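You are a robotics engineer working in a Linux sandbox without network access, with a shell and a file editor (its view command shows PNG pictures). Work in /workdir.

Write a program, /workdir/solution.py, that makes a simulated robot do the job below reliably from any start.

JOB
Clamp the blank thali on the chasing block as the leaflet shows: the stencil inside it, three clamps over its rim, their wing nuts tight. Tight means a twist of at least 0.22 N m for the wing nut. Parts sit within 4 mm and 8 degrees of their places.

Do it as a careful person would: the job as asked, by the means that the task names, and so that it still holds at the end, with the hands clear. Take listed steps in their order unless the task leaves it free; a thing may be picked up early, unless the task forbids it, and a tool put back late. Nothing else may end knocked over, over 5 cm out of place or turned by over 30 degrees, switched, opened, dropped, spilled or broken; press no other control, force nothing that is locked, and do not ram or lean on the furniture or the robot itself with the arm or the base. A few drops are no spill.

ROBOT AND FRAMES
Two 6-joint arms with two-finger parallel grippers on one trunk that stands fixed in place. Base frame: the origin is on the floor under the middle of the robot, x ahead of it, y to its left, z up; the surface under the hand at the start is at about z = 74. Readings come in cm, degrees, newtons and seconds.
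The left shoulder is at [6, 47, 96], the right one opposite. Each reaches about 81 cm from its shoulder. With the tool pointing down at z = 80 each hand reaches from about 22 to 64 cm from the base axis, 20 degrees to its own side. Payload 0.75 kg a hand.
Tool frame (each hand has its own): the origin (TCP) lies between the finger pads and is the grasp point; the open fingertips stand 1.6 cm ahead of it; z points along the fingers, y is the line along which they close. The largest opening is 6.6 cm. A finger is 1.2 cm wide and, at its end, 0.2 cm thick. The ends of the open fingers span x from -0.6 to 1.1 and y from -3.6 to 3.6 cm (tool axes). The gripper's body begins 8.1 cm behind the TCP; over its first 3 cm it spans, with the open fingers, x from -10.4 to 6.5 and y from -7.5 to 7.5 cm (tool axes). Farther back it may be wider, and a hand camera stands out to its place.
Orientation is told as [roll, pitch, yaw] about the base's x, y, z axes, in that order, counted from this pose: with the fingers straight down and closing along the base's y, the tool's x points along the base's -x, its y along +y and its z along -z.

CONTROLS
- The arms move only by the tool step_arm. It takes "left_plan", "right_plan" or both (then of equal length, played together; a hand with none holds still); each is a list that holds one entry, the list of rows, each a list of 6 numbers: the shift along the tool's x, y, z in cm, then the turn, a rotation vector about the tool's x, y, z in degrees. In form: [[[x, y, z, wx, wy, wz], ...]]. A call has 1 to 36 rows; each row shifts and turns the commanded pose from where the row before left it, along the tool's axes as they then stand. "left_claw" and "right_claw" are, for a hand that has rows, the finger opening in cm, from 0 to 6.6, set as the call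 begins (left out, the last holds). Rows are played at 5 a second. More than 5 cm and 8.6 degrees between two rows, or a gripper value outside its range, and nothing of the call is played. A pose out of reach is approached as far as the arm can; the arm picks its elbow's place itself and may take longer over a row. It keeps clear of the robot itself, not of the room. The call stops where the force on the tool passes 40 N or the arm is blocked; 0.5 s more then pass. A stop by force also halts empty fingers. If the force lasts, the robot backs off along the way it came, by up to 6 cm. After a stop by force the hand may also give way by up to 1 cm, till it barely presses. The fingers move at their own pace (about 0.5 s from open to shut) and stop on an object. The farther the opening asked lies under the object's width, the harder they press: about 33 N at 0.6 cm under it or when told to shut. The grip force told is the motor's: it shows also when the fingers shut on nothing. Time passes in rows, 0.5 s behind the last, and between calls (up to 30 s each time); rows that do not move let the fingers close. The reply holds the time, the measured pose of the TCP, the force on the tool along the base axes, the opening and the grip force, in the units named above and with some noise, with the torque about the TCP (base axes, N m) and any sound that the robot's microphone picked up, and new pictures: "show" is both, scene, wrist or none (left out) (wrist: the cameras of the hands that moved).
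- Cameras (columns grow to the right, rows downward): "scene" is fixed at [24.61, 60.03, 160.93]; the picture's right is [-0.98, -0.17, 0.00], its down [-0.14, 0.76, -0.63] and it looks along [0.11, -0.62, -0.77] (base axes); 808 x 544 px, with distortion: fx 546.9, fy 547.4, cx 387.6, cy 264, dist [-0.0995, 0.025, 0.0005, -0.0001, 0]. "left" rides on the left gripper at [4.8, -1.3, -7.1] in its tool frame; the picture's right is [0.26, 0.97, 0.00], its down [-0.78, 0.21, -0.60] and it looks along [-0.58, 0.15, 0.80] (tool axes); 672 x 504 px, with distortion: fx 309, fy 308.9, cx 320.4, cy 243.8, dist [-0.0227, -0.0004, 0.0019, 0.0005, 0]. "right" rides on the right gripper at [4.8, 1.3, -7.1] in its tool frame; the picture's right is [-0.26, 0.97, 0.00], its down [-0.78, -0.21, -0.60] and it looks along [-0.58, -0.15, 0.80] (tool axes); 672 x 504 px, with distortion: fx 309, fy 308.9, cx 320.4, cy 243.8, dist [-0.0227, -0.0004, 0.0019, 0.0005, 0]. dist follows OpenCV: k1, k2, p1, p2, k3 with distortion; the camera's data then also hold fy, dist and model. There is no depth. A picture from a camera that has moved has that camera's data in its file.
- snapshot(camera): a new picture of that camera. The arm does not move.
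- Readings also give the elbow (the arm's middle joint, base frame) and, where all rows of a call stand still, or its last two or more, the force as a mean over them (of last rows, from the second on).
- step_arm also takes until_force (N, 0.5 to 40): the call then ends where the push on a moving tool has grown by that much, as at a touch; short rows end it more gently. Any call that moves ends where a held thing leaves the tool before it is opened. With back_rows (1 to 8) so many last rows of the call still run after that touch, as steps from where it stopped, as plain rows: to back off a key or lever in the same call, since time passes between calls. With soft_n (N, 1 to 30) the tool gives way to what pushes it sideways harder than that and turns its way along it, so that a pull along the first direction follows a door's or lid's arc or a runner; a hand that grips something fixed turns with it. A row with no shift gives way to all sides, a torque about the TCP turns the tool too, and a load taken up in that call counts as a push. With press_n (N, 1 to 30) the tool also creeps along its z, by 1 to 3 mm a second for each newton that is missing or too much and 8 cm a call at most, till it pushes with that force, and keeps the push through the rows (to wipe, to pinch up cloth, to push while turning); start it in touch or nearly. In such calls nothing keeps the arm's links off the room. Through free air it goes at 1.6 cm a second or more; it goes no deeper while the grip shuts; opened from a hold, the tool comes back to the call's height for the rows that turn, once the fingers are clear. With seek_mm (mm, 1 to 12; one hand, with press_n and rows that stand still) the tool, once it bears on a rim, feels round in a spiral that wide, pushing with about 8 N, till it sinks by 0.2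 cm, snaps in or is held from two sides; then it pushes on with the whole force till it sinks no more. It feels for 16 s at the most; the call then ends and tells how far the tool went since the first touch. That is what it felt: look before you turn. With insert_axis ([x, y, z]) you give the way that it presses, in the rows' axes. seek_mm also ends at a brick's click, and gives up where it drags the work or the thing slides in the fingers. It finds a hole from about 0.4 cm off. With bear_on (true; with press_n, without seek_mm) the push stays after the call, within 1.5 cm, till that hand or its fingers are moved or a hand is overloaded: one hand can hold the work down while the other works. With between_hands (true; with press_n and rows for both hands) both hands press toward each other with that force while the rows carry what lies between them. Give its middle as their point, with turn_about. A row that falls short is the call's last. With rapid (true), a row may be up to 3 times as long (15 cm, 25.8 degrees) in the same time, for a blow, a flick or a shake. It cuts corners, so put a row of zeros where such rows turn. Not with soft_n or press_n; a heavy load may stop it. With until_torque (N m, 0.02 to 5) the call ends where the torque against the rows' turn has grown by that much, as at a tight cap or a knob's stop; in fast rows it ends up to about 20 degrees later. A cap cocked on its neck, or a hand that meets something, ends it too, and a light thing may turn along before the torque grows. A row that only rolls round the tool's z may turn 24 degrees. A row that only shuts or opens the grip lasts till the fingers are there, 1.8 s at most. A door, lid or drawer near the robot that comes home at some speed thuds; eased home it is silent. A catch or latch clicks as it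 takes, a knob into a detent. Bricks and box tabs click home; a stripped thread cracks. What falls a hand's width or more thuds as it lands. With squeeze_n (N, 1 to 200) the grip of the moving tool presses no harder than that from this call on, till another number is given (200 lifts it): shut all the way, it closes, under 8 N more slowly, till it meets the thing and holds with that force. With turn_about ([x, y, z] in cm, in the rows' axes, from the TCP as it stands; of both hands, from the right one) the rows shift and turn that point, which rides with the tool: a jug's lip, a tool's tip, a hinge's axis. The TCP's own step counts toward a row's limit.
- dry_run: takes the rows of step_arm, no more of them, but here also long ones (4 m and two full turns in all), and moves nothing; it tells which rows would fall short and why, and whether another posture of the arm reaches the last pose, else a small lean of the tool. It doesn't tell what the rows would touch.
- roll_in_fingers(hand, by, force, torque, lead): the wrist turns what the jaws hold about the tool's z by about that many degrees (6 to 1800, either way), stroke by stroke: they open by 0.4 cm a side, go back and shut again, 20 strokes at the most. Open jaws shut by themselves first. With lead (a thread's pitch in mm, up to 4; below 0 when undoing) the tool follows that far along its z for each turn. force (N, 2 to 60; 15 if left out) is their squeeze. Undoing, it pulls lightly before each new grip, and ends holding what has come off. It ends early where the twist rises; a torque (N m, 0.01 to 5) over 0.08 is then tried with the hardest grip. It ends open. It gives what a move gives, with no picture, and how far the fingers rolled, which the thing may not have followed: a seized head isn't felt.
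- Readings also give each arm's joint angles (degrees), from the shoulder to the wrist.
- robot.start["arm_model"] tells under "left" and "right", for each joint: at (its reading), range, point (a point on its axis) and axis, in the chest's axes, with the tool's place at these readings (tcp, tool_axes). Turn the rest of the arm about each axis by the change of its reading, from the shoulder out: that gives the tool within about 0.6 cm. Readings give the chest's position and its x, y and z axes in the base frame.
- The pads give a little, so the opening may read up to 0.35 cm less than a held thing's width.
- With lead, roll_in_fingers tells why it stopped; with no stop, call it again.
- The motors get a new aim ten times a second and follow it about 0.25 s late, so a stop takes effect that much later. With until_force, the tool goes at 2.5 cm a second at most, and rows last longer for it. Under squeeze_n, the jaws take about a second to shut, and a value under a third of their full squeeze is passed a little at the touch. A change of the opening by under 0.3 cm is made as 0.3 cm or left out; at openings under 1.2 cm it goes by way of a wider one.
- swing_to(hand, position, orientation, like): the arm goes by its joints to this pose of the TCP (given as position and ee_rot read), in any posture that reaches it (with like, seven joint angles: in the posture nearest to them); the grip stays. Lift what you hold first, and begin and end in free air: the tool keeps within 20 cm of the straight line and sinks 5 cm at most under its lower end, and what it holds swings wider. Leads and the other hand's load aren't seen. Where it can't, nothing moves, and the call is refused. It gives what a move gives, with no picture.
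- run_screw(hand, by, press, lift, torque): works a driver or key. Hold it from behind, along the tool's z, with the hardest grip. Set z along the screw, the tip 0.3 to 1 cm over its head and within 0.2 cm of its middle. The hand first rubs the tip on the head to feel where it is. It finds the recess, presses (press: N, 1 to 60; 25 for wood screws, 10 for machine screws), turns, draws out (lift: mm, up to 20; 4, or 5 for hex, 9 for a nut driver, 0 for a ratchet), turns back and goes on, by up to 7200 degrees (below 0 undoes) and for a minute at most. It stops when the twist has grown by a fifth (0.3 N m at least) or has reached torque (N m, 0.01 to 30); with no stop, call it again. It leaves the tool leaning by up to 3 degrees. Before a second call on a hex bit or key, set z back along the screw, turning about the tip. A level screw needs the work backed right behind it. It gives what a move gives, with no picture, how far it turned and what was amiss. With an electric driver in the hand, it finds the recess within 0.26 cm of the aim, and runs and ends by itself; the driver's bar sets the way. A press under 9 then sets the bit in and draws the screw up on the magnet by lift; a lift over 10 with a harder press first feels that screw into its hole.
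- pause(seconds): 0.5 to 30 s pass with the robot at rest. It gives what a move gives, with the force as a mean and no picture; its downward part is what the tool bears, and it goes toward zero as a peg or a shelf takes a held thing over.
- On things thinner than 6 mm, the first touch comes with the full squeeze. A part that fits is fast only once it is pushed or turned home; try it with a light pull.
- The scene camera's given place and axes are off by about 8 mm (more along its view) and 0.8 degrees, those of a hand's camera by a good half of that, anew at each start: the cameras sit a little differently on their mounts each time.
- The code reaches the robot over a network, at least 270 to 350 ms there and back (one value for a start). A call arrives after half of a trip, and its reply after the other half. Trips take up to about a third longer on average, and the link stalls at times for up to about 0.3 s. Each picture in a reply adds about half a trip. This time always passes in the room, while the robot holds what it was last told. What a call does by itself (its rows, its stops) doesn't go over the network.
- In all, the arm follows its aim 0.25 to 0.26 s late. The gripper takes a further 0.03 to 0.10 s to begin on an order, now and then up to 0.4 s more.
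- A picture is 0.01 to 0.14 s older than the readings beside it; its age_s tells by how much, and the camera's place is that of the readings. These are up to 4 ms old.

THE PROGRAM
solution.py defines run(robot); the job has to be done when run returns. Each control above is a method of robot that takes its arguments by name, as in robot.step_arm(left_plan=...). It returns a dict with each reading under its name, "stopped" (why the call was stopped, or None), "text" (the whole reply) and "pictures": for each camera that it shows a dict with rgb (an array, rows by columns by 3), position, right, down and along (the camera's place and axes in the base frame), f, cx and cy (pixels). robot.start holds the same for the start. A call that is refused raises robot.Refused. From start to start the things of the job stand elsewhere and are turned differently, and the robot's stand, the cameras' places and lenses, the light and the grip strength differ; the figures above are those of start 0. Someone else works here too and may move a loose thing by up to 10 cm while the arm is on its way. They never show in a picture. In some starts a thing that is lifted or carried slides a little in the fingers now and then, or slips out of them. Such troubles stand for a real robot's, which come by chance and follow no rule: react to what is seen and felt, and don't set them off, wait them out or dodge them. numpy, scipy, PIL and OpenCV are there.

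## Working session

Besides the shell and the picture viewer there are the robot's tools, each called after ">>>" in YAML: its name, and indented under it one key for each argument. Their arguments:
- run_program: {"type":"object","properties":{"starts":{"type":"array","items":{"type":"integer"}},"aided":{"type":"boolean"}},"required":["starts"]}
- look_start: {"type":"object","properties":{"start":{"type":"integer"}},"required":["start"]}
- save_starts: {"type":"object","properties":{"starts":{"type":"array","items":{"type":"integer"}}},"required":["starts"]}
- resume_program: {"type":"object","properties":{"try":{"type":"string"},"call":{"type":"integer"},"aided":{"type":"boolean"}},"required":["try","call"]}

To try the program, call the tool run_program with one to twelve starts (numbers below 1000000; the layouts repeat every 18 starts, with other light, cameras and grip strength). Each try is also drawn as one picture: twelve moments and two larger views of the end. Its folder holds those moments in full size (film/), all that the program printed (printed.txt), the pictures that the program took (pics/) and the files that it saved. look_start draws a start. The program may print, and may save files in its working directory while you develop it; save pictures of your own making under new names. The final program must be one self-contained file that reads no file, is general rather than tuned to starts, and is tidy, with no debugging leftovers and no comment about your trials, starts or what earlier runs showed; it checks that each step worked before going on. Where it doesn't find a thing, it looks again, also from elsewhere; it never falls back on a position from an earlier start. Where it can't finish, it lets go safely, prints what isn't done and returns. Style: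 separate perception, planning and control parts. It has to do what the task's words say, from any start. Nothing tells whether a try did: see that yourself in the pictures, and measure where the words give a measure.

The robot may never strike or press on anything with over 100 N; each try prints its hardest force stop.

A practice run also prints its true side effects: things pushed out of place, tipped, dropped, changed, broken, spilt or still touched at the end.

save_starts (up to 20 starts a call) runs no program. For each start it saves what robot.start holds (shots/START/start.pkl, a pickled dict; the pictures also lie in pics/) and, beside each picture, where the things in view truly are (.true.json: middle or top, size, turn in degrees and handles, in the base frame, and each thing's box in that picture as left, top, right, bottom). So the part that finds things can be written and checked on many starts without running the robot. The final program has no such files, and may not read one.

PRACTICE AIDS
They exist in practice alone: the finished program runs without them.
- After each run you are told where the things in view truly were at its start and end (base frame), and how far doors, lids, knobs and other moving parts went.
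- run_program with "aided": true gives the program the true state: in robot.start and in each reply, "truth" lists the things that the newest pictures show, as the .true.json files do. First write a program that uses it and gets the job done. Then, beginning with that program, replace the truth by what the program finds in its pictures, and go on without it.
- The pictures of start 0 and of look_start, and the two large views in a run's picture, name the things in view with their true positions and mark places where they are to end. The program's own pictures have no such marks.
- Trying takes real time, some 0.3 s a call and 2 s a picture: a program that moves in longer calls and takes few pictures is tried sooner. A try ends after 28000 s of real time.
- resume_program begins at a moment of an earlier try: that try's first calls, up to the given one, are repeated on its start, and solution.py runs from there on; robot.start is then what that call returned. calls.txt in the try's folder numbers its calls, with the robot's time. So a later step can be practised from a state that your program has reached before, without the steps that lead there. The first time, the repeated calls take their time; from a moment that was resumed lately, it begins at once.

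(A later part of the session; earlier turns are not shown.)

```bash
cd /workdir && cat src/c_models.py src/e_finding.py
```

```text
# ======================================================================================
# Models of the things and of the hand
# ======================================================================================

def ring(r, z, n, x=0., y=0.):
    a = np.arange(n) * 2 * np.pi / n
    return np.c_[x + r * np.cos(a), y + r * np.sin(a), np.full(n, z)]


def corners(xs, ys, zs):
    return np.stack(grid(xs, ys, zs), -1).astype(float)


class Shape:
    """Edges to look for in pictures, and convex solids that hide things and must not be hit."""

    def __init__(self, step=1.):
        self.step, self.solids, self.cones = step, [], []
        self.points, self.tangents = np.zeros((0, 3)), np.zeros((0, 3))

    def add(self, points, tangents):
        self.points, self.tangents = np.r_[self.points, points], np.r_[self.tangents, unit(tangents)]

    def line(self, *knots):
        for a, b in zip(np.array(knots, float), np.array(knots[1:], float)):
            n = max(1, round(norm(b - a) / self.step))
            self.add(a + (np.arange(n)[:, None] + .5) / n * (b - a), np.tile(b - a, (n, 1)))

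    def circle(self, r, z, x=0., y=0.):
        p = ring(r, z, max(10, int(2 * np.pi * r / self.step)), x, y)
        self.add(p, np.cross(UP, p - (x, y, z)))

    def solid(self, vertices):
        self.solids.append(np.array(vertices, float))
        return self

    def cone(self, r0, z0, r1, z1, x=0., y=0., marks=0, sides=12):
        """A round solid whose outline is looked for at so many heights."""
        self.cones += [(x, y, r0 + t * (r1 - r0), z0 + t * (z1 - z0), (r1 - r0) / (z1 - z0))
                       for t in (np.arange(marks) + .5) / max(marks, 1)]
        self.solid(np.r_[ring(r0, z0, sides, x, y), ring(r1, z1, sides, x, y)])

    @cached_property
    def faces(self):
        return [np.unique(ConvexHull(v).equations.round(4), axis=0) for v in self.solids]

    @cached_property
    def vertices(self):
        return np.concatenate(self.solids)

    @cached_property
    def middle(self):
        return (self.vertices.min(0) + self.vertices.max(0)) / 2

    def hides(self, eye, points):
        """Whether a solid lies between the eye and each point."""
        planes = np.concatenate(self.faces)
        starts = np.cumsum([0] + [len(f) for f in self.faces[:-1]])
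        rate = (eye - points) @ planes[:, :3].T
        t = -(points @ planes[:, :3].T + planes[:, 3] + .02) / np.where(np.abs(rate) < 1e-9, 1e-9, rate)
        enter = np.maximum.reduceat(np.where(rate < 0, t, 0), starts, 1)
        leave = np.minimum.reduceat(np.where(rate >= 0, t, 1), starts, 1)
        return (np.maximum(enter, 0) < np.minimum(leave, 1)).any(1)

    def edges(self, eye):
        """The edge points that show from the eye, and their directions."""
        points, tangents = [self.points], [self.tangents]
        if self.cones:
            x, y, r, z, slope = np.array(self.cones).T
            toward = eye[:2] - np.c_[x, y]
            half = arccos((r + slope * (eye[2] - z)) / norm(toward, axis=1))
            for a in np.radians([bearing(toward) - half, bearing(toward) + half]):
                points.append(np.c_[x + r * np.cos(a), y + r * np.sin(a), z])
                tangents.append(unit(np.c_[slope * np.cos(a), slope * np.sin(a), np.ones(len(a))]))
        points, tangents = np.concatenate(points), np.concatenate(tangents)
        shown = ~self.hides(eye, points)
        return points[shown], tangents[shown]

    def distance(self, points, horizon=7.):
        """Signed distance from the solids, up to the horizon."""
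        result = np.full(len(points), horizon)

        def within(vertices, p):
            return ((p > vertices.min(0) - horizon) & (p < vertices.max(0) + horizon)).all(1)

        near = np.flatnonzero(within(self.vertices, points))
        for vertices, planes in zip(self.solids, self.faces):
            i = near[within(vertices, points[near])]
            result[i] = np.minimum(result[i], (points[i] @ planes[:, :3].T + planes[:, 3]).max(1))
        return result


def together(things):
    """One shape made of several (shape, pose) things, in the frame of the first."""
    s = Shape()
    for shape, pose in things:
        T = inv(things[0][1]) @ pose
        s.add(apply(T, shape.points), shape.tangents @ T[:3, :3].T)
        s.solids += [apply(T, solid) for solid in shape.solids]
        s.cones += [(*spot(T, (x, y, z))[:2], r, spot(T, (x, y, z))[2], slope) for x, y, r, z, slope in shape.cones]
    return s


TABLE_HEIGHT, BOARD_HEIGHT = 74., 1.2
RACK, RACK_HEIGHT = ((-11.85, -8.1), (-33.5, -16.5)), 2.2
BLOCK_RADIUS, BLOCK_TOP, PAD_TOP = 13.5, 4.5, 4.8
STUD_CIRCLE, STUD_TOP, CLAMP_TOP = 10.29, 9.4, 7.7
STUDS = rot('z', np.array([0, 120, 240])) @ shift(STUD_CIRCLE)
THALI_RADIUS, THALI_WALL, THALI_HEIGHT, THALI_FLOOR = 8.5, .2, 2., .3
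STENCIL_RADIUS, KNOB_RADIUS, KNOB_TOP, LEAF_PITCH = 7.95, 1.18, 3.4, 30
CLAMP_NOSE, CLAMP_HEEL, CLAMP_HEIGHT, CLAMP_BAR = -2.6, 2.7, 3.2, .9
WING = np.array([(.83, .26), (1.68, .7), (2.09, 1.75), (2.11, 2.04), (1.93, 2.29), (1.56, 2.41),
                 (1.17, 2.3), (.7, 1.24)])
NUT_LEAD = 1.
FINGER_TIP, FINGER_MIDDLE, OPEN = 1.6, .25, 6.6
PADS = shift(FINGER_MIDDLE, 0, FINGER_TIP - .6)


def block_shape(studs=True):
    """The round block with its pad, its three studs and its guide pins; x points at the first stud."""
    s = Shape(.6)
    for r, z in ((BLOCK_RADIUS, BLOCK_TOP - .29), (8., PAD_TOP), (BLOCK_RADIUS, 3.), (BLOCK_RADIUS, 1.)):
        s.circle(r, z)
    s.cone(BLOCK_RADIUS, 0, BLOCK_RADIUS, BLOCK_TOP - .29, sides=48)
    s.cone(BLOCK_RADIUS, BLOCK_TOP - .29, BLOCK_RADIUS - .29, BLOCK_TOP, sides=48)
    for stud in STUDS if studs else ():
        x, y, _ = spot(stud)
        s.cone(.39, BLOCK_TOP, .39, STUD_TOP - .08, x, y, marks=20)
        s.circle(.32, STUD_TOP, x, y)
        for place, height in (((2.2, 1.4, 0), 1.), ((2.2, -1.4, 0), 1.), ((-5.785, 7.803, 0), .8)):
            s.cone(.29, BLOCK_TOP, .29, BLOCK_TOP + height, *spot(stud, place)[:2], marks=4, sides=8)
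    return s


def board_shape():
    """The felt board with its frame, the rack and the pegs; x points away from the robot."""
    s = Shape(.5)
    for (x0, x1), (y0, y1), z in (((-14.4, 14.4), (-35.4, 35.4), 0), (*RACK, 0), (*RACK, RACK_HEIGHT)):
        s.line((x0, y0, z), (x1, y0, z), (x1, y1, z), (x0, y1, z), (x0, y0, z))
    s.solid(corners((-15, 15), (-36, 36), (-BOARD_HEIGHT, 0)))
    s.solid(corners(*RACK, (0, RACK_HEIGHT)))
    s.solid(corners((-10.3, -9.7), (-32, -18), (RACK_HEIGHT, 3.2)))
    for y in (17, 24.5, 32):
        s.cone(.3, 0, .3, .8, -10, y, sides=8)
        s.circle(.3, .8, -10, y)
    return s


def thali_shape():
    s = Shape(.35)
    inner = THALI_RADIUS - THALI_WALL
    s.circle(THALI_RADIUS, THALI_HEIGHT - .03)
    s.circle(8.33, .1)
    s.cone(8.1, 0, 8.1, THALI_FLOOR, sides=24)
    section = ((8.15, 0), (8.33, 0), (inner + .04, THALI_HEIGHT), (THALI_RADIUS, THALI_HEIGHT))
    wall = np.stack([ring(r, z, 24) for r, z in section], 1)
    for k in range(24):
        s.solid(np.r_[wall[k - 1], wall[k]])
    return s


def stencil_shape(leaves=True):
    """The stencil's x runs along a small leaf; the leaflet shows one of those in line with each clamp."""
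    s = Shape(.4)
    s.circle(STENCIL_RADIUS, .15)
    s.cone(STENCIL_RADIUS, 0, STENCIL_RADIUS, .15, sides=24)
    s.cone(.75, .15, .75, 1.4)
    s.cone(KNOB_RADIUS, 1.4, KNOB_RADIUS, 2.85, marks=8)
    s.cone(KNOB_RADIUS, 2.85, .7, KNOB_TOP)
    small = [(5.6, 0), (6.45, .22), (7, 0)]
    large = [(2.4, 0), (3.5, .3), (4.5, .5), (5.3, .57), (6.1, .35), (6.92, 0)]
    for k, leaf in enumerate([small, large] * (360 // LEAF_PITCH) * leaves):
        for sign in (-1, 1):
            s.line(*apply(rot('z', k * LEAF_PITCH / 2), np.array([(x, sign * y, .15) for x, y in leaf])))
    return s


def clamp_shape():
    """An L-shaped step clamp; z runs up through its hole, x from its nose to its heel."""
    s = Shape(.2)
    under, inner = CLAMP_HEIGHT - CLAMP_BAR, CLAMP_HEEL - 1
    outline = [(CLAMP_NOSE, CLAMP_HEIGHT), (CLAMP_HEEL, CLAMP_HEIGHT), (CLAMP_HEEL, 0), (inner, 0),
               (inner, under), (CLAMP_NOSE, under)]
    for y in (-1, 1):
        s.line(*[(x, y, z) for x, z in outline + outline[:1]])
    for x, z in outline:
        s.line((x, -1, z), (x, 1, z))
    s.circle(.46, CLAMP_HEIGHT)
    s.circle(.46, under)
    s.solid(corners((CLAMP_NOSE, CLAMP_HEEL), (-1, 1), (under, CLAMP_HEIGHT)))
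    return s.solid(corners((inner, CLAMP_HEEL), (-1, 1), (0, CLAMP_HEIGHT)))


def nut_shape():
    """A wing nut standing on its base; x runs along the wings."""
    s = Shape(.16)
    for r, z in ((.95, 0), (.82, 1.2), (.415, 0), (.415, 1.2)):
        s.circle(r, z)
    s.cone(.95, 0, .82, 1.2, marks=7, sides=16)
    for sign in (-1, 1):
        faces = [[(sign * x, y, z) for x, z in WING] for y in (-.175, .175)]
        s.line(*faces[0])
        s.line(*faces[1])
        s.solid(faces[0] + faces[1])
    return s


def finger_point(gap, sign, x, y, z):
    """A point of one finger: x from its middle line, y outward from its pad."""
    return FINGER_MIDDLE + x, sign * (gap / 2 + y + .101 * (FINGER_TIP - z)), z


def finger_thickness(back):
    return .196 + .342 * np.minimum(back, 6)


def finger_section(gap, sign, back):
    """The four corners of a finger so far behind its tip."""
    z, thick = FINGER_TIP - back, finger_thickness(back)
    return np.array([finger_point(gap, sign, x, y, z) for x, y in (
        (-.484 - .364 * min(back, 5.5), 0), (.484 + .22 * back, 0),
        (.484 + .2 * back, thick), (-.484 - .2 * back, thick))])


def finger_shape(gap):
    s = Shape(.22)
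    for sign in (-1, 1):
        tip, low, high = (finger_section(gap, sign, back) for back in (0, 3.2, 5.5))
        s.line(tip[1], tip[0], high[0])
        s.line(tip[2], low[2])
        s.solid(np.r_[tip, high, finger_section(gap, sign, 7.6)])
        knuckle = [(2 + x, sign * (gap / 2 + y), -5 + z) for x, z, _ in ring(1.1, 0, 8) for y in (.2, 2.7)]
        s.solid(knuckle + [(x, sign * (gap / 2 + y), z) for x, z in ((-1.9, -6), (1.3, -8)) for y in (.2, 2.9)])
    return s


def finger_balls(gap, backs):
    """Corners of the fingers as rows of x, y, z and the room that each of these points needs."""
    balls = np.array([(*p, .12 * back) for sign in (-1, 1) for back in backs for p in finger_section(1, sign, back)])
    return balls + np.multiply.outer(np.subtract(gap, 1) / 2, np.sign(balls) * (0, 1, 0, 0))


def hand_balls(side, gap):
    """The whole hand as balls: rows of x, y, z and radius."""
    body = [(2, y, -5, 1.9) for y in span(4.4, 2.2)]
    body += [(x, y, -8.5, 2.3) for x in (-1, 1) for y in span(6.3, 2.1)]
    body += [(x, y, -11.3, 2.4) for x in (-5, -7.2, -9.4) for y in (-1.2, 1.2)]
    body += [(5.4, 1.3 if side == 'right' else -1.3, -7.9, 2.3)] + [(0, 0, z, 4.8) for z in (-13, -16.5, -20)]
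    fingers = finger_balls(gap, (0, .5, 1, 1.6, 2.3, 3, 4, 5, 6, 7))
    return np.concatenate([fingers, np.broadcast_to(body, np.shape(gap) + np.shape(body))], -2)


def hand_shape():
    """A hull round the whole hand, for the other one to keep away from."""
    boxes = (((-3.3, 3.3), (-8.6, 8.6), (-6.2, -10.8)), ((-11.8, -3), (-3.6, 3.6), (-9, -13.7)),
             ((3, 7.7), (-3.6, 3.6), (-5.6, -10.2)), ((-4, 4), (-4, 4), (-10, -25)),
             ((-.5, 1), (-2, 2), (0, FINGER_TIP)))
    return Shape().solid(np.concatenate([corners(*box) for box in boxes]))


def room_shape():
    """The robot's own trunk and shoulder posts, and the sides beyond which walls may stand."""
    s = Shape().solid(corners((-30, 16.9), (-70, 70), (0, 83.5)))
    for sides in ((61, 200), (-74, -200)):
        s.solid(corners((-200, 200), sides, (0, 200)))
    for x, y, z in SHOULDER.values():
        s.cone(10, 83, 8, z + 4, x, y)
    return s


BLOCK, BLOCK_RIMS, BOARD, ROOM = block_shape(), block_shape(studs=False), board_shape(), room_shape()
THALI, STENCIL, CLAMP, NUT, HAND = thali_shape(), stencil_shape(), clamp_shape(), nut_shape(), hand_shape()
BARE_STENCIL = stencil_shape(leaves=False)
TABLE = Shape().solid(corners((-200, 200), (-200, 200), (-30, -BOARD_HEIGHT)))
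UNSEEN = Shape().solid(corners((0, 200), (-200, 200), (70, 87))).solid(corners((60, 200), (-200, 200), (70, 101)))
CLUTTER = Shape().solid(corners((-35, 15), (-60, 60), (0, 3.3)))
LEAFLET_ZONE = Shape().solid([(x, y, z) for x, z in ((15, -2), (22, 26), (60, 26), (60, -2)) for y in (-36, 36)])


@dataclass(frozen=True)
class Colour:
    """A range of tones: two hue ratios with their tolerance, and bounds of brightness."""
    hue: tuple
    tolerance: tuple
    brightness: tuple

    def likeness(self, tones):
        low, high = self.brightness
        bright = np.clip(np.minimum(tones[..., 2] - low, high - tones[..., 2]) / .2 + .5, 0, 1)
        off = (((tones[..., :2] - self.hue) / self.tolerance) ** 2).sum(-1)
        return (bright / (1 + off ** 2)).astype(np.float32)


FELT = Colour((-.37, .2), (.17, .15), (3.5, 5.2))
BRASS = Colour((.04, .28), (.075, .14), (4.45, 6))
STEEL = Colour((-.04, -.04), (.08, .09), (4.7, 6))
BLACK_STEEL = Colour((-.04, -.06), (.11, .12), (3, 5))


@dataclass
class Pinch:
    """Pairs of opposite spots on a part; the tool may pitch about the line that joins them."""
    pairs: np.ndarray
    flaw: float = 0.
    spares: tuple = (1.3, .6)
    depths: tuple = (.55, .9)
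    leans: tuple = (-15, 0, 15)
    slides: tuple = (0,)


def turned(pair, *angles):
    return apply(rot('z', np.array(angles)), np.array(pair, float))


@dataclass(eq=False)
class Kind:
    """A kind of part. Over its seat, it arrives at the entry height, meets its guides at the contact height,
    and may be let go from the drop height."""
    name: str
    shape: Shape
    colour: Colour
    radius: float
    count: int
    seat_height: float
    seat_pitch: float
    contact: float
    entry: float
    drop: float
    pinches: list
    rests: tuple = ((0, 0, 1),)
    wobble: float = 0.
    lookalikes: tuple = ()

    @property
    def small(self):
        return self.count > 1

    def seats(self, stud):
        """Every right pose on the block."""
        centre = np.eye(4) if stud is None else STUDS[stud]
        return centre @ shift(z=self.seat_height) @ rot('z', np.arange(0, 360, self.seat_pitch))

    def seated(self, stud, pose):
        """A pose on the block with the errors of seeing taken out, or None if it is not a right one."""
        off, nut = inv(self.seats(stud)) @ pose, self.seat_height > CLAMP_TOP
        x, y, z = spot(off[0])
        square = self.seat_pitch < LEAF_PITCH or np.abs(yaw(off)).min() < 5
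        if not square or np.hypot(x, y) > .28 + .05 * self.small or z > .35 + .25 * nut or tilt(off[0]) > 4 + 6 * nut:
            return None
        place = shift(z=z * nut) if self.small else shift(x, y, min(z, .1))
        return self.seats(stud)[0] @ place @ rot('z', yaw(off[0]))


def turn_about(point, axis, degrees):
    return shift(*point) @ twist(np.r_[0, 0, 0, degrees * unit(np.array(axis))]) @ shift(*-np.array(point))
< truncated lines 356-430 >
...:
    """The board's pose: the felt's outline first, then its edges in all views."""
    others = [(BLOCK, block)]
    table = TableMap(views, block[2, 3], others)
    felt = cv2.morphologyEx((table.likeness(FELT) > .5).astype(np.uint8), cv2.MORPH_OPEN, np.ones((4, 4))) > 0
    felt &= np.hypot(table.x - block[0, 3], table.y - block[1, 3]) < 52
    (x, y), (a, b), angle = cv2.minAreaRect(np.c_[table.x[felt], table.y[felt]].astype(np.float32))
    guess = shift(x, y, block[2, 3]) @ rot('z', wrap(angle + 90 * (a > b), 180))
    return best(fit(views, BOARD, guess, reaches, ((2, 2, .02), (.02, .02, 3)), others)
                for reaches in ((16, 10, 6, 4, 3), (6, 4, 3)))


class Templates:
    """A small part's look from every side, for finding its pose without a guess."""
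    SCALE, DISTANCE, HALF = 8, 16., 50

    def __init__(self, shape):
        k = np.arange(190) + .5
        sides = spot(rot('z', 137.508 * k) @ rot('y', arccos(1 - 2 * k / len(k))), UP)
        backdrop = np.c_[np.stack(grid(span(3.6, .2), span(3.6, .2)), -1), np.full(37 * 37, self.DISTANCE)]
        rolls = rot('z', np.arange(0, 360, 12))
        records = []
        for M in shift(z=self.DISTANCE) @ swing(sides, -UP) @ shift(*-shape.middle):
            inside = backdrop[shape.hides(spot(inv(M)), apply(inv(M), 2 * backdrop))]
            poses = rolls @ shift(*-inside[:, :2].mean(0)) @ M
            points, tangents = shape.edges(spot(inv(M)))
            some = np.linspace(0, len(points) - 1, 64).astype(int)
            at, ahead = (self.flat(apply(poses, p[some])) for p in (points, points + .05 * tangents))
            body = inside[np.linspace(0, len(inside) - 1, 32).astype(int)] - (*inside[:, :2].mean(0), 0)
            records.append((poses, self.index(at) + edge_direction(ahead - at) * (2 * self.HALF + 1) ** 2,
                            self.index(self.flat(apply(rolls, body))), np.full(len(rolls), .04 * len(inside))))
        self.poses, self.edges, self.bodies, self.areas = map(np.concatenate, zip(*records))

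    def flat(self, points):
        return points[..., :2] / points[..., 2:] * self.DISTANCE * self.SCALE

    def index(self, at):
        at = at.round().astype(np.int32) + self.HALF
        return at[..., 1] * (2 * self.HALF + 1) + at[..., 0]

    def guesses(self, view, place, colour, doubt):
        """Poses and scores for a part whose blob has its middle within so many cm of the place."""
        axes = view.pose @ swing(UP, spot(inv(view.pose), place))
        distance = norm(place - spot(view.pose))
        x, y = np.meshgrid(*[np.arange(-self.HALF, self.HALF + 1) / self.SCALE] * 2)
        at = view.project(apply(axes, np.stack([x, y, np.full(x.shape, distance)], -1)))
        shown = view.cells(at)[2]
        patch, tones = (cv2.remap(image, at.astype(np.float32), None, cv2.INTER_LINEAR, borderMode=cv2.BORDER_REPLICATE)
                        for image in (view.image, view.tones))
        edges, blob = (edge_maps(patch, 2) * shown).ravel(), colour.likeness(tones) * shown
        area = blob[np.hypot(x, y) < 3.2].sum() / self.SCALE ** 2
        steps = np.stack(grid(*[span(doubt * self.SCALE, 2)] * 2), -1)
        scores = []
        for offset in self.index(steps) - self.index(np.zeros(2)):
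            shared = blob.ravel()[self.bodies + offset].mean(1) * self.areas
            scores.append(edges[self.edges + offset].mean(1) + .5 * shared / (self.areas + area - shared))
        moves = steps[np.argmax(scores, 0)] / self.SCALE
        return axes @ shift(*moves.T, distance - self.DISTANCE) @ self.poses, np.max(scores, 0)


templates_of = cache(Templates)


def blob_middle(views, place, colour):
    """The point that the views' blobs of this colour, near the place, agree on."""
    A, b = .03 * np.eye(3), .03 * place
    for view in views:
        likeness = colour.likeness(view.tones) * (view.hidden == 0)
        scale = view.focal[0] / norm(place - spot(view.pose))
        likeness = cv2.morphologyEx(likeness, cv2.MORPH_OPEN, np.ones((int(.4 * scale) + 1,) * 2))
        rows, columns = np.nonzero(likeness > .3)
        at = view.project(place[None])[0]
        for _ in range(5):
            w = likeness[rows, columns] * (np.hypot(columns - at[0], rows - at[1]) < 3.2 * scale)
            at = (np.array([columns @ w, rows @ w]) + at) / (w.sum() + 1)
        ray = unit(view.pose[:3, :3] @ np.r_[(at - view.centre) / view.focal, 1])
        across = np.eye(3) - np.outer(ray, ray)
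        A, b = A + across, b + across @ spot(view.pose)
    return np.linalg.solve(A, b)


def coverage(views, shape, pose, colour):
    """The share of the shape's outline that shows its colour."""
    inside = [colour.likeness(v.tones[(v.silhouette(shape, pose) > 0) & (v.hidden == 0)]) for v in views]
    return sum(x.sum() for x in inside) / (sum(len(x) for x in inside) + 20)


def gap_under(shape, pose, others):
    return min(other.distance(apply(inv(place) @ pose, shape.points)).min() for other, place in others)


def grounded(shape, pose, others):
    """The pose raised or lowered a little, so that the part touches what it lies on."""
    return shift(z=-np.clip(gap_under(shape, pose, others), -.3, .3)) @ pose


def plausibility(views, kind, pose, others):
    """Near one if a part in this pose shows its colour and rests on something."""
    gap = gap_under(kind.shape, pose, others)
    return min(1., .4 + coverage(views, kind.shape, pose, kind.colour)) / (1 + 4 * max(abs(gap) - .25, 0) ** 2)


def small_part_in(views, kind, place, others):
    """A clamp's or nut's pose, from two or more close views of the place."""
    def ranked(guesses, reaches, slack, hiding):
        fits = [fit(views, kind.shape, guess, reaches, slack, hiding) for guess in guesses]
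        for f in fits:
            f.quality *= plausibility(views, kind, f.pose, others)
        order = np.array([f.quality for f in fits])
        return distinct(np.array([f.pose for f in fits]), order, 4, kind.shape, .3), best(fits)

    def around(middle, doubt):
        guesses = [distinct(*templates_of(kind.shape).guesses(view, middle, kind.colour, doubt), 12, kind.shape, .6)
                   for view in views[-3:]]
        rough, _ = ranked(np.concatenate(guesses), (10, 6, 4), (.8, 15), ())
        variants = [pose @ T for pose in rough[:3] for T in (np.eye(4), *kind.lookalikes)]
        rough, _ = ranked(variants, (10, 6, 4), (.8, 15), near)
        return ranked(rough, (6, 4, 3, 2, 2), (.5, 10), near)[1]

    near = [(shape, pose) for shape, pose in others if shape.distance(spot(inv(pose), place)[None], 9.)[0] < 8]
    found = around(blob_middle(views, place, kind.colour), .75)
    return found if found.quality > .58 else best([found, around(place, 1.5)])


def disc_in(views, kind, place, others):
    """The pose of the thali or the stencil, which lies flat near the place or leans on something."""
    outline = BARE_STENCIL if kind is STENCILS else THALI

    def detailed(guess):
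        pose = fit(views, outline, guess, (12, 8, 5, 3, 2), (1, 5), others).pose
        return best(fit(views, kind.shape, pose @ rot('z', turn), (8, 5, 3, 2, 2), (.3, 4), others)
                    for turn in (range(0, LEAF_PITCH, 6) if kind is STENCILS else [0]))

    poses = shift(*place) @ shift(*grid(span(3, .3), span(3, .3), span(1.2, 1.2) - 1))
    found = best(map(detailed, np.concatenate([search(view, outline, poses, 2, .6) for view in views[-2:]])))
    if found.quality < .62:
        heading, slope, rise = grid(range(0, 360, 45), (0, 14, 28), (0, 2.5))
        leaning = shift(*spot(found.pose)) @ shift(z=rise) @ rot('z', heading) @ rot('y', slope)
        fits = [fit(views, outline, guess, (30, 22, 16, 10, 6, 4), (3, 15))
                for guess in leaning[(slope > 0) | (heading == 0)]]
        poses, scores = np.array([f.pose for f in fits]), np.array([f.quality for f in fits])
        found = best([found, *map(detailed, distinct(poses, scores, 2, outline, .5))])
    found.quality *= min(1., .4 + coverage(views, kind.shape, found.pose, kind.colour))
    return found


def lying_part_in(view, part, others):
    """The pose of a part that lies about where it was seen before."""
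    poses = shift(*grid(span(1, .1), span(1, .1))) @ part.pose
    shape, slack = part.kind.shape, ((.3, .3, .08), (1, 1, 2))
    return best(fit([view], shape, guess, (5, 3, 2, 2), slack, others, shift(*part.middle))
                for guess in [part.pose, *search(view, shape, poses, 4, .25, 2)])


def held_part_in(view, kind, tool, grip):
    """The pose of a part in the fingers, where it may have slid or swung from the known grip."""
    def fitted(guess):
        return fit([view], kind.shape, guess, (6, 4, 3, 2, 2), ((.3, .15, .3), (4, 6, 4)), about=tool @ PADS)

    kept = fitted(tool @ grip)
    if kept.quality > .68:
        return kept
    x, z, pitch, lean = grid(span(.8, .2), span(.8, .2), span(40 if kind.small else 16, 4), span(12, 4))
    grips = PADS @ shift(x, 0, z) @ rot('y', pitch) @ rot('x', lean) @ inv(PADS) @ grip
    spins = rot('z', np.array([0] if kind is THALIS else span(12, 6)))
    moved = best(fitted(guess) for spin in spins
                 for guess in search(view, kind.shape, tool @ grips @ spin, 3 if spin[0, 1] else 8, .25))
    return moved if moved.quality > kept.quality + .03 else kept


def nut_in(view, guess, others):
    """The pose of a nut on its stud, which may have turned any way from the guess."""
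    def fitted(turn):
        return fit([view], NUT, guess @ rot('z', turn), (12, 8, 5, 3, 2), ((.2, .2, .3), (3, 3, 20)), others)

    found = fitted(0)
    return found if found.quality > .66 else best(map(fitted, span(75, 15)))


def work_in(view, scene, guess, hiding=(), slack=(.6, 2), about=None):
    """The block's pose near the guess. All that it carries helps to find it; the clamps also help to measure it."""
    rough, work = ((.6, .6, .25), (.3, .3, 2)) if scene.mounted else slack, together(scene.work())
    guess = best(fit([view], work, guess, reaches, rough, hiding, about)
                 for reaches in ((14, 10, 7, 4, 3, 2), (5, 3, 2))).pose
    firm = together([(BLOCK, guess)] + [(CLAMP, guess @ clamp.pose) for clamp in scene.on_block(CLAMPS)])
    others = [(part.kind.shape, guess @ part.pose) for part in scene.mounted if part.kind is not CLAMPS]
    return fit([view], firm, guess, (6, 4, 3, 2, 2), slack, others + list(hiding), about)


def held_block(start, holds, tools):
    """Where the block has got to, told by the two hands that hold it."""
    tip = (FINGER_MIDDLE, 0, FINGER_TIP - .5)
    was, now = spot(start @ np.array(holds), tip), spot(np.array(tools), tip)
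    turn = bearing(now[1] - now[0]) - bearing(was[1] - was[0])
    return shift(*now.mean(0)[:2]) @ rot('z', turn) @ shift(*-was.mean(0)[:2]) @ start


@dataclass(eq=False)
class Part:
    """A part that lies loose, or sits on the block (a small one: on this stud)."""
    kind: Kind
    pose: np.ndarray
    stud: int = None
    tight: bool = False

    @property
    def middle(self):
        return spot(self.pose, self.kind.shape.middle)

    @property
    def down(self):
        """Whether a mounted nut has come close to its clamp."""
        return self.pose[2, 3] < CLAMP_TOP + .3


@dataclass(eq=False)
class Load:
    """A part in the fingers: its pose in the tool's frame, its width there, the opening that frees it,
    the share of it that the camera sees, and the tool's pose when it was taken."""
    kind: Kind
    pose: np.ndarray
    width: float
    opening: float
    shown: float
    origin: np.ndarray

    def fills(self, gap):
        return gap > .08 and abs(gap + .1 - self.width) < .45


class Scene:
    """What is known of the table. Loose parts have poses in the base frame, mounted ones in the block's."""

    def __init__(self, calibration):
        self.calibration, self.board, self.home = calibration, None, None
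        self.loose, self.mounted = [], []

    @property
    def block(self):
        return self.calibration.block()

    @property
    def astray(self):
        """Whether the block stands too far from its own place to be left there."""
        if self.board is None:
            return False
        off = inv(self.home) @ self.block
        return abs(yaw(off)) > 23 or norm(off[:2, 3]) > 3.8

    def on_block(self, kind):
        return [part for part in self.mounted if part.kind is kind]

    def free_studs(self, kind):
        taken = [part.stud for part in self.on_block(kind)]
        return [stud for stud in (range(3) if kind.small else [None]) if stud not in taken]

    def missing(self, kind):
        return kind.count - sum(part.kind is kind for part in self.loose + self.mounted)

    def enter(self, kind, pose, block):
        """Count a part as mounted if it sits right on a free seat of the block, or else as loose."""
        middle = spot(pose, kind.shape.middle)
        self.loose = [p for p in self.loose if p.kind is not kind or norm(p.middle - middle) > 1.5]
        pose = inv(block) @ pose
        for stud in self.free_studs(kind):
            if (seated := kind.seated(stud, pose)) is not None:
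                self.mounted.append(Part(kind, seated, stud))
                return True
        self.loose.append(Part(kind, self.block @ pose))
        return False

    def work(self, but=None):
        """The block and what it carries, as (shape, pose) things."""
        return [(BLOCK, self.block)] + [(p.kind.shape, self.block @ p.pose) for p in self.mounted if p is not but]

    def table(self, but=None):
        return [(TABLE, self.board), (BOARD, self.board)] + [(p.kind.shape, p.pose) for p in self.loose if p is not but]

    def solids(self, but=None):
        return self.work(but) + self.table(but)

    def bounds(self):
        return [(ROOM, np.eye(4)), (UNSEEN, np.eye(4)) if self.board is None else (LEAFLET_ZONE, self.board)]

    def hazards(self):
        """What to stay clear of on the way, wherever the loose parts may have got to."""
        return self.bounds() + ([] if self.board is None else [(CLUTTER, self.board), *self.solids()])

    def candidates(self, views, kind):
        """Likely places of further parts of a kind, on the table or on the block; the best first."""
        known = [(p.kind.shape, p.pose) for p in self.loose]
        beside = TableMap(views, self.board[2, 3] + (.6 if kind.small else .8), known + self.work())
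        upon = TableMap(views, self.block[2, 3] + 5.8, known + self.work()[1 + len(self.mounted[:2]):])
        blob = kind.colour, kind.radius, 10, 1 if kind.small else .3
        places = beside.peaks(*blob)
        places += [(place, .8 * score) for place, score in upon.peaks(*blob)
                   if norm((place - spot(self.block))[:2]) < BLOCK_RADIUS]
        return [place for place, score in sorted(places, key=lambda p: -p[1])
                if score > .12 and place[0] > 17.5 and -21.5 < spot(inv(self.board), place)[0] < 19 and place[1] < 54]
```

```bash
cd /workdir && cat src/f_planning.py && cat dev/t34.py dev/t21.py && cat dev/t25.py
```

```text
# ======================================================================================
# Planning: room, postures and paths
# ======================================================================================

JOINT_LOW = np.array([-120, -60, 35, -165, 18, -168])
JOINT_HIGH = np.array([120, 64, 160, 165, 119, 168])
JOINT_EASE = np.array([10, 8, 16, 30, 22, 20])


def strain(arm, tools, start=0., haste=0.):
    """Zero for an easy posture, growing toward the joints' limits, infinite beyond them.
    With haste, each degree of travel from the start counts that much."""
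    q = inverse(arm.side, tools)
    margin = np.minimum(q - arm.offsets - JOINT_LOW, JOINT_HIGH + arm.offsets - q) / JOINT_EASE
    cramp = np.where((margin > 0).all(-1), (np.maximum(1 - margin, 0) ** 2).sum(-1), np.inf)
    return cramp + haste * norm(q - start, axis=-1)


def clearance(things, tools, balls):
    """The least room left round the balls, for each of the tool's poses."""
    points = apply(tools, balls[..., :3])
    room = np.min([shape.distance(apply(inv(pose), points.reshape(-1, 3))) for shape, pose in things], 0)
    return (room.reshape(points.shape[:-1]) - balls[..., 3]).min(-1)


def cheapest(costs, penalty, batch=150):
    """Index and total of the least cost plus penalty; the penalty is slow to work out, and never negative."""
    order = np.argsort(costs)[:np.isfinite(costs).sum()]
    choice, least = None, np.inf
    for start in range(0, len(order), batch):
        some = order[start:start + batch]
        if costs[some[0]] >= least:
            break
        totals = costs[some] + penalty(some)
        if totals.min() < least:
            choice, least = some[totals.argmin()], totals.min()
    return choice, least


def crowding(room, wish):
    return np.where(room > 0, np.maximum(1 - room / wish, 0) ** 2, np.inf)


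def viewpoint(arm, things, target, distance, slant=0., unlike=()):
    """A tool pose whose camera sees the target between the open fingers, from about so far off the vertical."""
    sight = unit(spot(inv(arm.mount), (.9, 0, FINGER_TIP)))
    heading, lean, roll, scale = grid(np.arange(0, 360, 30), np.arange(0, 61, 12), np.arange(0, 360, 20), (1, 1.25))
    cameras = (shift(*target) @ rot('z', heading) @ rot('y', 180 + lean) @ rot('z', roll)
               @ shift(z=-distance * scale) @ swing(sight, UP))
    tools = cameras @ inv(arm.mount)
    costs = strain(arm, tools, arm.joints, 1 / 150) + ((lean - slant) / 25) ** 2 + 3 * (scale - 1)
    for eye in unlike:
        costs += 4 * np.maximum(1 - arccos(unit(spot(cameras) - target) @ unit(eye - target)) / 45, 0)
    balls = hand_balls(arm.side, OPEN)
    choice, _ = cheapest(costs, lambda i: crowding(clearance(things, tools[i], balls) - 1.2, 2))
    if choice is None:
        raise Trouble('no place to look from')
    return tools[choice]


def paced(side, path, speed):
    """Resample a joint path into rows that start and end gently, at up to so many cm a row."""
    steps = untwist(inv(forward(side, path[:-1])) @ forward(side, path[1:]))
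    length = np.maximum(norm(steps[:, :3], axis=1) / speed, norm(steps[:, 3:], axis=1) / 6.5)
    length = np.r_[0, np.cumsum(length + 1e-6)]
    n = int(length[-1]) + 3
    pace = np.minimum(np.minimum(np.arange(1, n + 1) / 2, np.arange(n, 0, -1) ** 1.5 / 6), 1)
    return np.stack([np.interp(np.cumsum(pace) / pace.sum() * length[-1], length, joint) for joint in path.T], 1)


def detours(start, goal, t):
    """Joint paths: the direct one, ones with the shoulder raised, and ever wider random ones."""
    raised = np.multiply.outer((2, 4, 6, 9, 12, 16, 21, 28), [[0, -1, 0, 0, 0, 0]] * 2)
    noise = np.random.default_rng(0).normal(size=(200, 2, 6)) * (.5, .4, .7, .3, .5, .5) - (0, .5, 0, 0, 0, 0)
    first, last = np.r_[raised, np.linspace(2, 26, len(noise))[:, None, None] * noise].swapaxes(0, 1)[:, :, None]
    across, arch = np.clip((t - .12) / .76, 0, 1), np.minimum(np.minimum(t, 1 - t) / .2, 1)
    arched = start + (goal - start) * across + arch * (first + (last - first) * across)
    paths = np.r_[[start + (goal - start) * t], arched]
    low, high = np.min([start, goal, JOINT_LOW], 0) - 1, np.max([start, goal, JOINT_HIGH], 0) + 1
    return paths[((paths > low) & (paths < high)).all((1, 2))]


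def route(side, start, goal, things, balls):
    """A short, low joint path that keeps off the things, or at least no nearer to them than its ends."""
    t = np.linspace(0, 1, 51)[:, None]
    wishes = []
    for thing in things:
        ends = clearance([thing], forward(side, np.array([start, goal])), balls) - .15
        wishes.append(np.minimum(1.5, (ends + 10 * np.maximum(np.c_[t, 1 - t] - .06, 0)).min(1)))
    paths = detours(start, goal, t)
    tools = forward(side, paths)
    effort = norm(np.diff(paths, axis=1), axis=2).sum(1) / 4 + np.maximum(tools[..., 2, 3].max(1) - 90, 0)
    choice, least = None, .6
    for k in np.argsort(effort):
        lack = 0
        for thing, wish in zip(things, wishes):
            if lack < least:
                lack = max(lack, (wish - clearance([thing], tools[k], balls)).max())
        if lack < least:
            choice, least = paths[k], lack
        if least <= 0:
            break
    if choice is None:
        raise Trouble('no free way there')
    return choice


def straight(side, start, goal, n):
    """Joint angles at n even steps along the straight line between two tool poses."""
    return inverse(side, start @ twist(np.arange(1, n + 1)[:, None] / n * untwist(inv(start) @ goal)))
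from t21 import *
for n in sys.argv[1:]:
    sc,arms,run=scene(n);arms=mk(sc,arms)
    for kind in KINDS[:3]:
        for k,q in enumerate([q for q in sc.loose if q.kind is kind]):
            sc.loose.remove(q);st=sc.free_studs(kind)[0];sc.mounted.append(Part(kind,kind.seats(st)[0],st))
    print(n,'block',spot(sc.block).round(),'board',spot(sc.board).round(),[(p.middle.round().tolist(),round(tilt(p.pose))) for p in sc.loose],[spot(sc.block@S)[:2].round().tolist() for S in STUDS])
    st,sn,ex=seat_choices(arms,sc,NUTS);print(st[0],[(round(yaw(inv(sc.home)@s)),round(e,1)) for s,e in zip(sn,ex)])
    part=sc.loose[0]
    for a in arms:print(a.side,free_spot(a,part,sc).round())
    for y in range(6,34,6):
        o=f'{y}:'
        for x in range(28,60,6):
            P=Part(NUTS,shift(x,y,75.2)@rot('z',30));c=[]
            for a in arms:
                G=grasps_of(a,P,sc.bounds()+sc.work()+sc.table()[:2],[])
                c.append(plan_mount(a,P,G,sc,st,sn,ex-ex.min()).cost if len(G.costs) else 99)
            o+=f' {min(c[0],99):3.0f}/{min(c[1],99):2.0f}'
        print(o,flush=True)
from t15 import *
import t15
def mk(sc,arms):
    import ld
    j=ld.Run('024_start0').at(268);out=[]
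    for a in j.arms:a.calibration=sc.calibration;a.readings=inverse(a.side,PARKING[a.side])
    return j.arms
def go(sc,arms,stance):
    cal=sc.calibration;o=''
    for k in range(6):
        left=untwist(inv(sc.block)@stance)
        if abs(left[5])<5 and norm(left[:2])<1:break
        try:g,h=plan_stroke(arms,sc,stance,[])
        except Trouble:o+='X';g=stance
        else:o+=f'~{max(map(lean_of,h)):.0f}'
        cal.block_moved(g,0,0)
    d=spot(sc.block)-spot(sc.home)
    return o and f' {o}({d[0]:.0f},{d[1]:.0f},{yaw(inv(sc.home)@sc.block):.0f})'
if __name__=='__main__':
  ns=sorted({r[0][-2:] for r in res})[int(sys.argv[1])::2]
  for n in (sys.argv[2:] or ns):
    sc,arms,run=scene(n);arms=mk(sc,arms);cal=sc.calibration
    out=n+f' {spot(sc.block)[:2].round()} {wrap(yaw(sc.block),120):.0f}';t0=time.time()
    for kind in KINDS:
        out+=' |' if kind.small else ''
        rests=0
        while sc.free_studs(kind):
            p=plan_transfer(arms,kind,sc,[],rests)
            if p.arm is None:
                out+=' NONE';q=[q for q in sc.loose if q.kind is kind][0];sc.loose.remove(q);st=sc.free_studs(kind)[0];sc.mounted.append(Part(kind,kind.seats(st)[0],st));continue
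            m=go(sc,arms,p.stance);out+=m
            if len(out)>450:break
            if m:continue
            if kind.small:out+=f" {p.arm.side[0]}{p.cost:.1f}/{lean_of(sc.block@p.target@inv(p.grasp.grips)):.0f}"
            if not p.seated:
                out+='R'+('s' if tilt(p.target)>50 else '')+str(spot(sc.block@p.target)[:2].round().astype(int).tolist()).replace(' ','');p.part.pose=sc.block@p.target;rests+=2
                continue
            rests=0;sc.loose.remove(p.part);sc.mounted.append(Part(kind,p.target,p.stud))
            while kind is NUTS:
                try:a,st,att=plan_fork(arms,sc,sc.mounted[-1])
                except Trouble:out+='[XX]';break
                m=go(sc,arms,st);out+=m
                if not m:out+=f'[{a.side[0]}{lean_of(att):.0f}]';break
    print(out,round(time.time()-t0),flush=True)
from ld import *
import re,time
def notes(r,key):
    return [l.split() for l in open(r.dir+'/notes.txt') if l.split()[1]==key]
if __name__=='__main__':
  for g in sys.argv[1:]:
    r=Run(g);print(g)
    A=[int(l[0]) for l in notes(r,'aim')];Lw={int(l[0]) for l in notes(r,'lower')}
    for n in A:
        if n+1 not in Lw:continue
        j=r.at(n,k=9);sc=j.scene;arm=[a for a in j.arms if a.load][0];kind=arm.load.kind
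        if not kind.small:continue
        v=j.rig.view(arm);held=arm.tool@arm.load.pose
        k=np.argmin([norm((spot(sc.block@S)-spot(held))[:2]) for S in STUDS]);seat=kind.seats(k)[0];H=[(kind.shape,held)]
        old=fit([v],BLOCK,sc.block,(5,3,2,2),(.06,.15),sc.work()[1:]+H,sc.block@seat)
        t0=time.time();W=together(sc.work())
        c=best(fit([v],W,sc.block,re_,(.4,1),H,sc.block@seat) for re_ in ((14,10,7,4,3,2),(5,3,2)))
        near=[p for p in sc.mounted if p.stud==k]
        N=together([(BLOCK,sc.block)]+[(p.kind.shape,sc.block@STUDS[k]@shift(z=BLOCK_TOP)@rot('z',yaw(inv(STUDS[k])@p.pose))) for p in near])
        oth=[(p.kind.shape,c.pose@p.pose) for p in sc.mounted if p not in near]+H
        f=fit([v],N,c.pose,(5,3,2,2),(.1,.15),oth,c.pose@seat)
        m=n+1
        while m+1 in Lw:m+=1
        a2=[a for a in r.at(m,state=n,k=9).arms if a.side==arm.side][0];end=a2.tool@arm.load.pose
        d=lambda F:spot(end)-spot(F.pose@seat)
        print(n,kind.name[:5],f'old {old.quality:.2f} {old.count}',d(old),f'all {c.quality:.2f} {c.count}',d(c)[:2],f'fine {f.quality:.2f} {f.count}',d(f),f'{time.time()-t0:.1f}')
```

```bash
cd /workdir && sed -n 352,384p src/c_models.py && sed -n 1,48p src/e_finding.py && cat dev/t15.py dev/ld.py | head -120
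```

```text
def turn_about(point, axis, degrees):
    return shift(*point) @ twist(np.r_[0, 0, 0, degrees * unit(np.array(axis))]) @ shift(*-np.array(point))


THALIS = Kind('thali', THALI, BRASS, 8., 1, PAD_TOP, 10, .6, 6., 1.,
              [Pinch(turned([(8.26, 0, 1.55), (8.46, 0, 1.55)], *range(0, 360, 15)), 0, (2.2,), (1.,), (0,))])
STENCILS = Kind('stencil', STENCIL, STEEL, 8., 1, PAD_TOP + THALI_FLOOR, LEAF_PITCH, 1.7, 6., 1.,
                [Pinch(turned([(-KNOB_RADIUS, 0, 2.15), (KNOB_RADIUS, 0, 2.15)], *range(0, 180, 15)),
                       0, (2.2,), (.8,), (0,))])
CLAMPS = Kind('clamp', CLAMP, BLACK_STEEL, 1.6, 3, BLOCK_TOP, 360, 2.6, 5.5, .85,
              [Pinch([[(1.9, -1, 2.6), (1.9, 1, 2.6)]]),
               Pinch([[(x, -1, 2.9), (x, 1, 2.9)] for x in (.6, -1.2)], .5, depths=(.55,)),
               Pinch([[(CLAMP_NOSE, 0, 2.8), (CLAMP_HEEL, 0, 2.8)]], .6),
               Pinch([[(-1.2, 0, 2.3), (-1.2, 0, 3.2)], [(2.2, 0, 0), (2.2, 0, 3.2)], [(1.7, 0, 1), (2.7, 0, 1)]], .8,
                     depths=(.7,))],
              ((.47, 0, .88), (0, 1, 0), (0, -1, 0), (-1, 0, 0)), 16,
              [turn_about((.05, 0, 2.75), axis, 180) for axis in np.eye(3)]
              + [turn_about((2.7, 0, 3.2), (1, 0, 1), 180)])
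NUTS = Kind('wing nut', NUT, BRASS, 1.2, 3, STUD_TOP - NUT_LEAD, 15, NUT_LEAD, 3.5, .45,
            [Pinch([[(-2.1, 0, 1.85), (2.1, 0, 1.85)]], depths=(.8,), leans=span(21, 7), slides=span(.4, .2)),
             Pinch([[(-1.9, 0, 1.25), (1.9, 0, 1.25)]], 1.2, (1.6,), (.55, .8)),
             Pinch(turned([(1.03, 0, 1.98), (2.01, 0, 1.56)], 0, 180),
                   .3, (1.1, .7), (.6, .85), span(12, 6), span(.2, .2)),
             Pinch(turned([(0, .62, 0), (0, .62, 1.2)], 0, 180), 1., depths=(.4,)),
             Pinch(turned([(0, -.89, .6), (0, .89, .6)], 0, -25, 25), .3, depths=(.45,)),
             Pinch(turned([(-1.7, 0, .75), (2.05, 0, 2.1)], 0, 180), 1.5, depths=(.55,)),
             Pinch(turned([(.75, 0, 0), (1.4, 0, 2.38)], 0, 180), 1.5, depths=(.55,)),
             Pinch(turned([(1.5, -.17, 1.6), (1.5, .17, 1.6)], 0, 180), 1., depths=(.55,))],
            ((0, 0, 1), (0, .91, -.41), (0, -.91, -.41), *corners((-.3, 0, .3), (-1, 1), (-.1,))), 24,
            [turn_about((0, 0, 1.2), (1, 0, 0), angle) for angle in (-50, 50)])
KINDS = (THALIS, STENCILS, CLAMPS, NUTS)
# ======================================================================================
# Perception: finding the things on the table
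# ======================================================================================

def colour_cast(views):
    """How far a camera's picture of the felt is from the felt's known tone."""
    tones = np.concatenate([v.tones[::3, ::3].reshape(-1, 3) + v.cast for v in views])
    return np.median(tones[FELT.likeness(tones) > .3], 0) - (*FELT.hue, 4.5)


class TableMap:
    """The table from above: how well each spot has shown a colour, over several views."""
    CELL = .25

    def __init__(self, views, height, others):
        self.x, self.y = np.meshgrid(np.arange(15, 80, self.CELL), np.arange(-66, 60, self.CELL), indexing='ij')
        self.height = height
        points = np.stack([self.x, self.y, np.full(self.x.shape, height)], -1)
        self.samples = []
        for view in views:
            seen = apply(inv(view.pose), points)
            row, column, shown = view.cells(view.pixels(seen))
            for shape, pose in others:
                shown &= view.silhouette(shape, pose, 2)[row, column] == 0
            steep = (view.pose[2, 3] - height) / norm(seen, axis=-1)
            self.samples.append((view.tones[row, column], shown * (seen[..., 2] > 1) * steep ** 4))

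    def likeness(self, colour):
        weight = sum(w for _, w in self.samples)
        return sum(colour.likeness(tones) * w for tones, w in self.samples) / (weight + .05)

    def peaks(self, colour, radius, count, surround=1.):
        """Best places and scores for a blob of this colour and size."""
        likeness = self.likeness(colour)
        x, y = np.meshgrid(*[span(2 * radius, self.CELL)] * 2)
        inner, outer = np.hypot(x, y) < radius, np.abs(np.hypot(x, y) - 1.75 * radius) < .25 * radius
        score = cv2.filter2D(likeness, -1, inner / inner.sum() - surround * outer / outer.sum())
        found = []
        for _ in range(count):
            i = np.unravel_index(score.argmax(), score.shape)
            found.append((np.array([self.x[i], self.y[i], self.height]), score[i]))
            score[np.hypot(self.x - self.x[i], self.y - self.y[i]) < 1.9 * radius] = -1
        return found


def find_board(views, block):
    """The board's pose: the felt's outline first, then its edges in all views."""
    others = [(BLOCK, block)]
from data import *
import time,sys
from types import SimpleNamespace as NS
res=pickle.load(open('parts0.pkl','rb'))[0]+pickle.load(open('parts1.pkl','rb'))[0]
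K={'wing nut':NUTS,'step clamp':CLAMPS}
def scene(n):
    run=[r[0] for r in res if r[0].endswith(str(n))][0]
    state,mount,shots,TR=pickle.load(open(run+'/shots.pkl','rb'));cal=Calibration();cal.state=state;cal.mount=mount
    R=[r for r in res if r[0]==run];sc=Scene(cal);sc.board=R[0][4];sc.home=sc.block
    arms=[NS(side=s,offsets=cal.offsets(s),mount=cal.camera_on_tool(s)) for s in SIDES]
    sc.loose=[Part(k,shift(*p[:2],75.2)) for k,p in zip((THALIS,STENCILS),R[0][6])]+[Part(K[r[1]],grounded(K[r[1]].shape,r[3],[(TABLE,r[4]),(BOARD,r[4])])) for r in R]
    return sc,arms,run
if __name__=='__main__':
  ims=[]
  for n in sorted({r[0][-2:] for r in res}):
    sc,arms,run=scene(n)
    for p in sc.loose[2:]:
        c=min([np.inf]+[x for a in arms for x in grasps_of(a,p,sc.bounds()+sc.solids(p),[]).costs])
        if c>1.5:
            print(n,p.kind.name,round(c,1),p.middle,'board',spot(inv(sc.board),p.middle),'tilt',tilt(p.pose).round(),'x',p.pose[:3,0],'low',apply(inv(sc.board)@p.pose,p.kind.shape.vertices)[:,2].min().round(2))
            cal,V,TR,E=loadrun(run);v=[v for v in V if isinstance(v.tag,tuple) and norm(spot(E,v.tag[1])-p.middle)<1][1]
            ims.append(draw(v,[(p.kind.shape,p.pose)],1.3,(p.middle,170)))
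  show(ims,6)
"""Run(glob): .at(n) -> Job with the state noted at call n and the readings of that call; .view(n)."""
import sys;sys.path.insert(0,'/workdir/dev')
from data import *
import sol
class Run:
    def __init__(s,g):
        s.dir=sorted(glob.glob(f'/workdir/runs/{g}*'),key=len)[0];s.L=kin.load(s.dir,False);s.S=[]
        with open(s.dir+'/snap.pkl','rb') as f:
            while True:
                try:s.S.append(pickle.load(f))
                except EOFError:break
        s.start=s.reply(0)
    def reply(s,n):
        r=dict(s.L[n][2])
        if r.get('pictures'):r['pictures']={c:dict(p,rgb=cv2.imdecode(p['rgb'],1)) for c,p in r['pictures'].items()}
        return r
    def at(s,n,k=0,state=None):
        m=state or n
        c=[x for i,x in s.S if i==m];x=c[min(k,len(c)-1)] if c else ([x for i,x in s.S if i<m] or [s.S[0][1]])[-1]
        job=Job(s);sc=job.scene;cal=sc.calibration;cal.state,cal.doubt,cal.mount=x['state'].copy(),x['doubt'].copy(),x['mount']
        sc.board,sc.home=x['board'],x['home'];sc.loose,sc.mounted=([Part(KINDS[k],*r) for k,*r in x[w]] for w in ('loose','mounted'))
        if int(s.dir.split('/')[-1][:3])<=25:
            for p in sc.loose+sc.mounted:
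                if p.kind is STENCILS:p.pose=p.pose@rot('z',15)
        for a in job.arms:
            a.read(s.reply(n));a.cast=x['cast'][a.side];a.aim=a.readings
            if a.side in x['held']:k,*r=x['held'][a.side];a.load=Load(KINDS[k],*(r+[1,None])[:5])
        return job
    def view(s,n,state=None,side=None):
        job=s.at(n,state=state);a=[a for a in job.arms if a.picture is not None and side in (None,a.side)][0];v=job.rig.view(a);v.side=a.side;v.arm=a;return v
    def truth(s,n,name=None):
        return [t for t in s.L[n][2].get('truth',[]) if name is None or name in t['name']]
```

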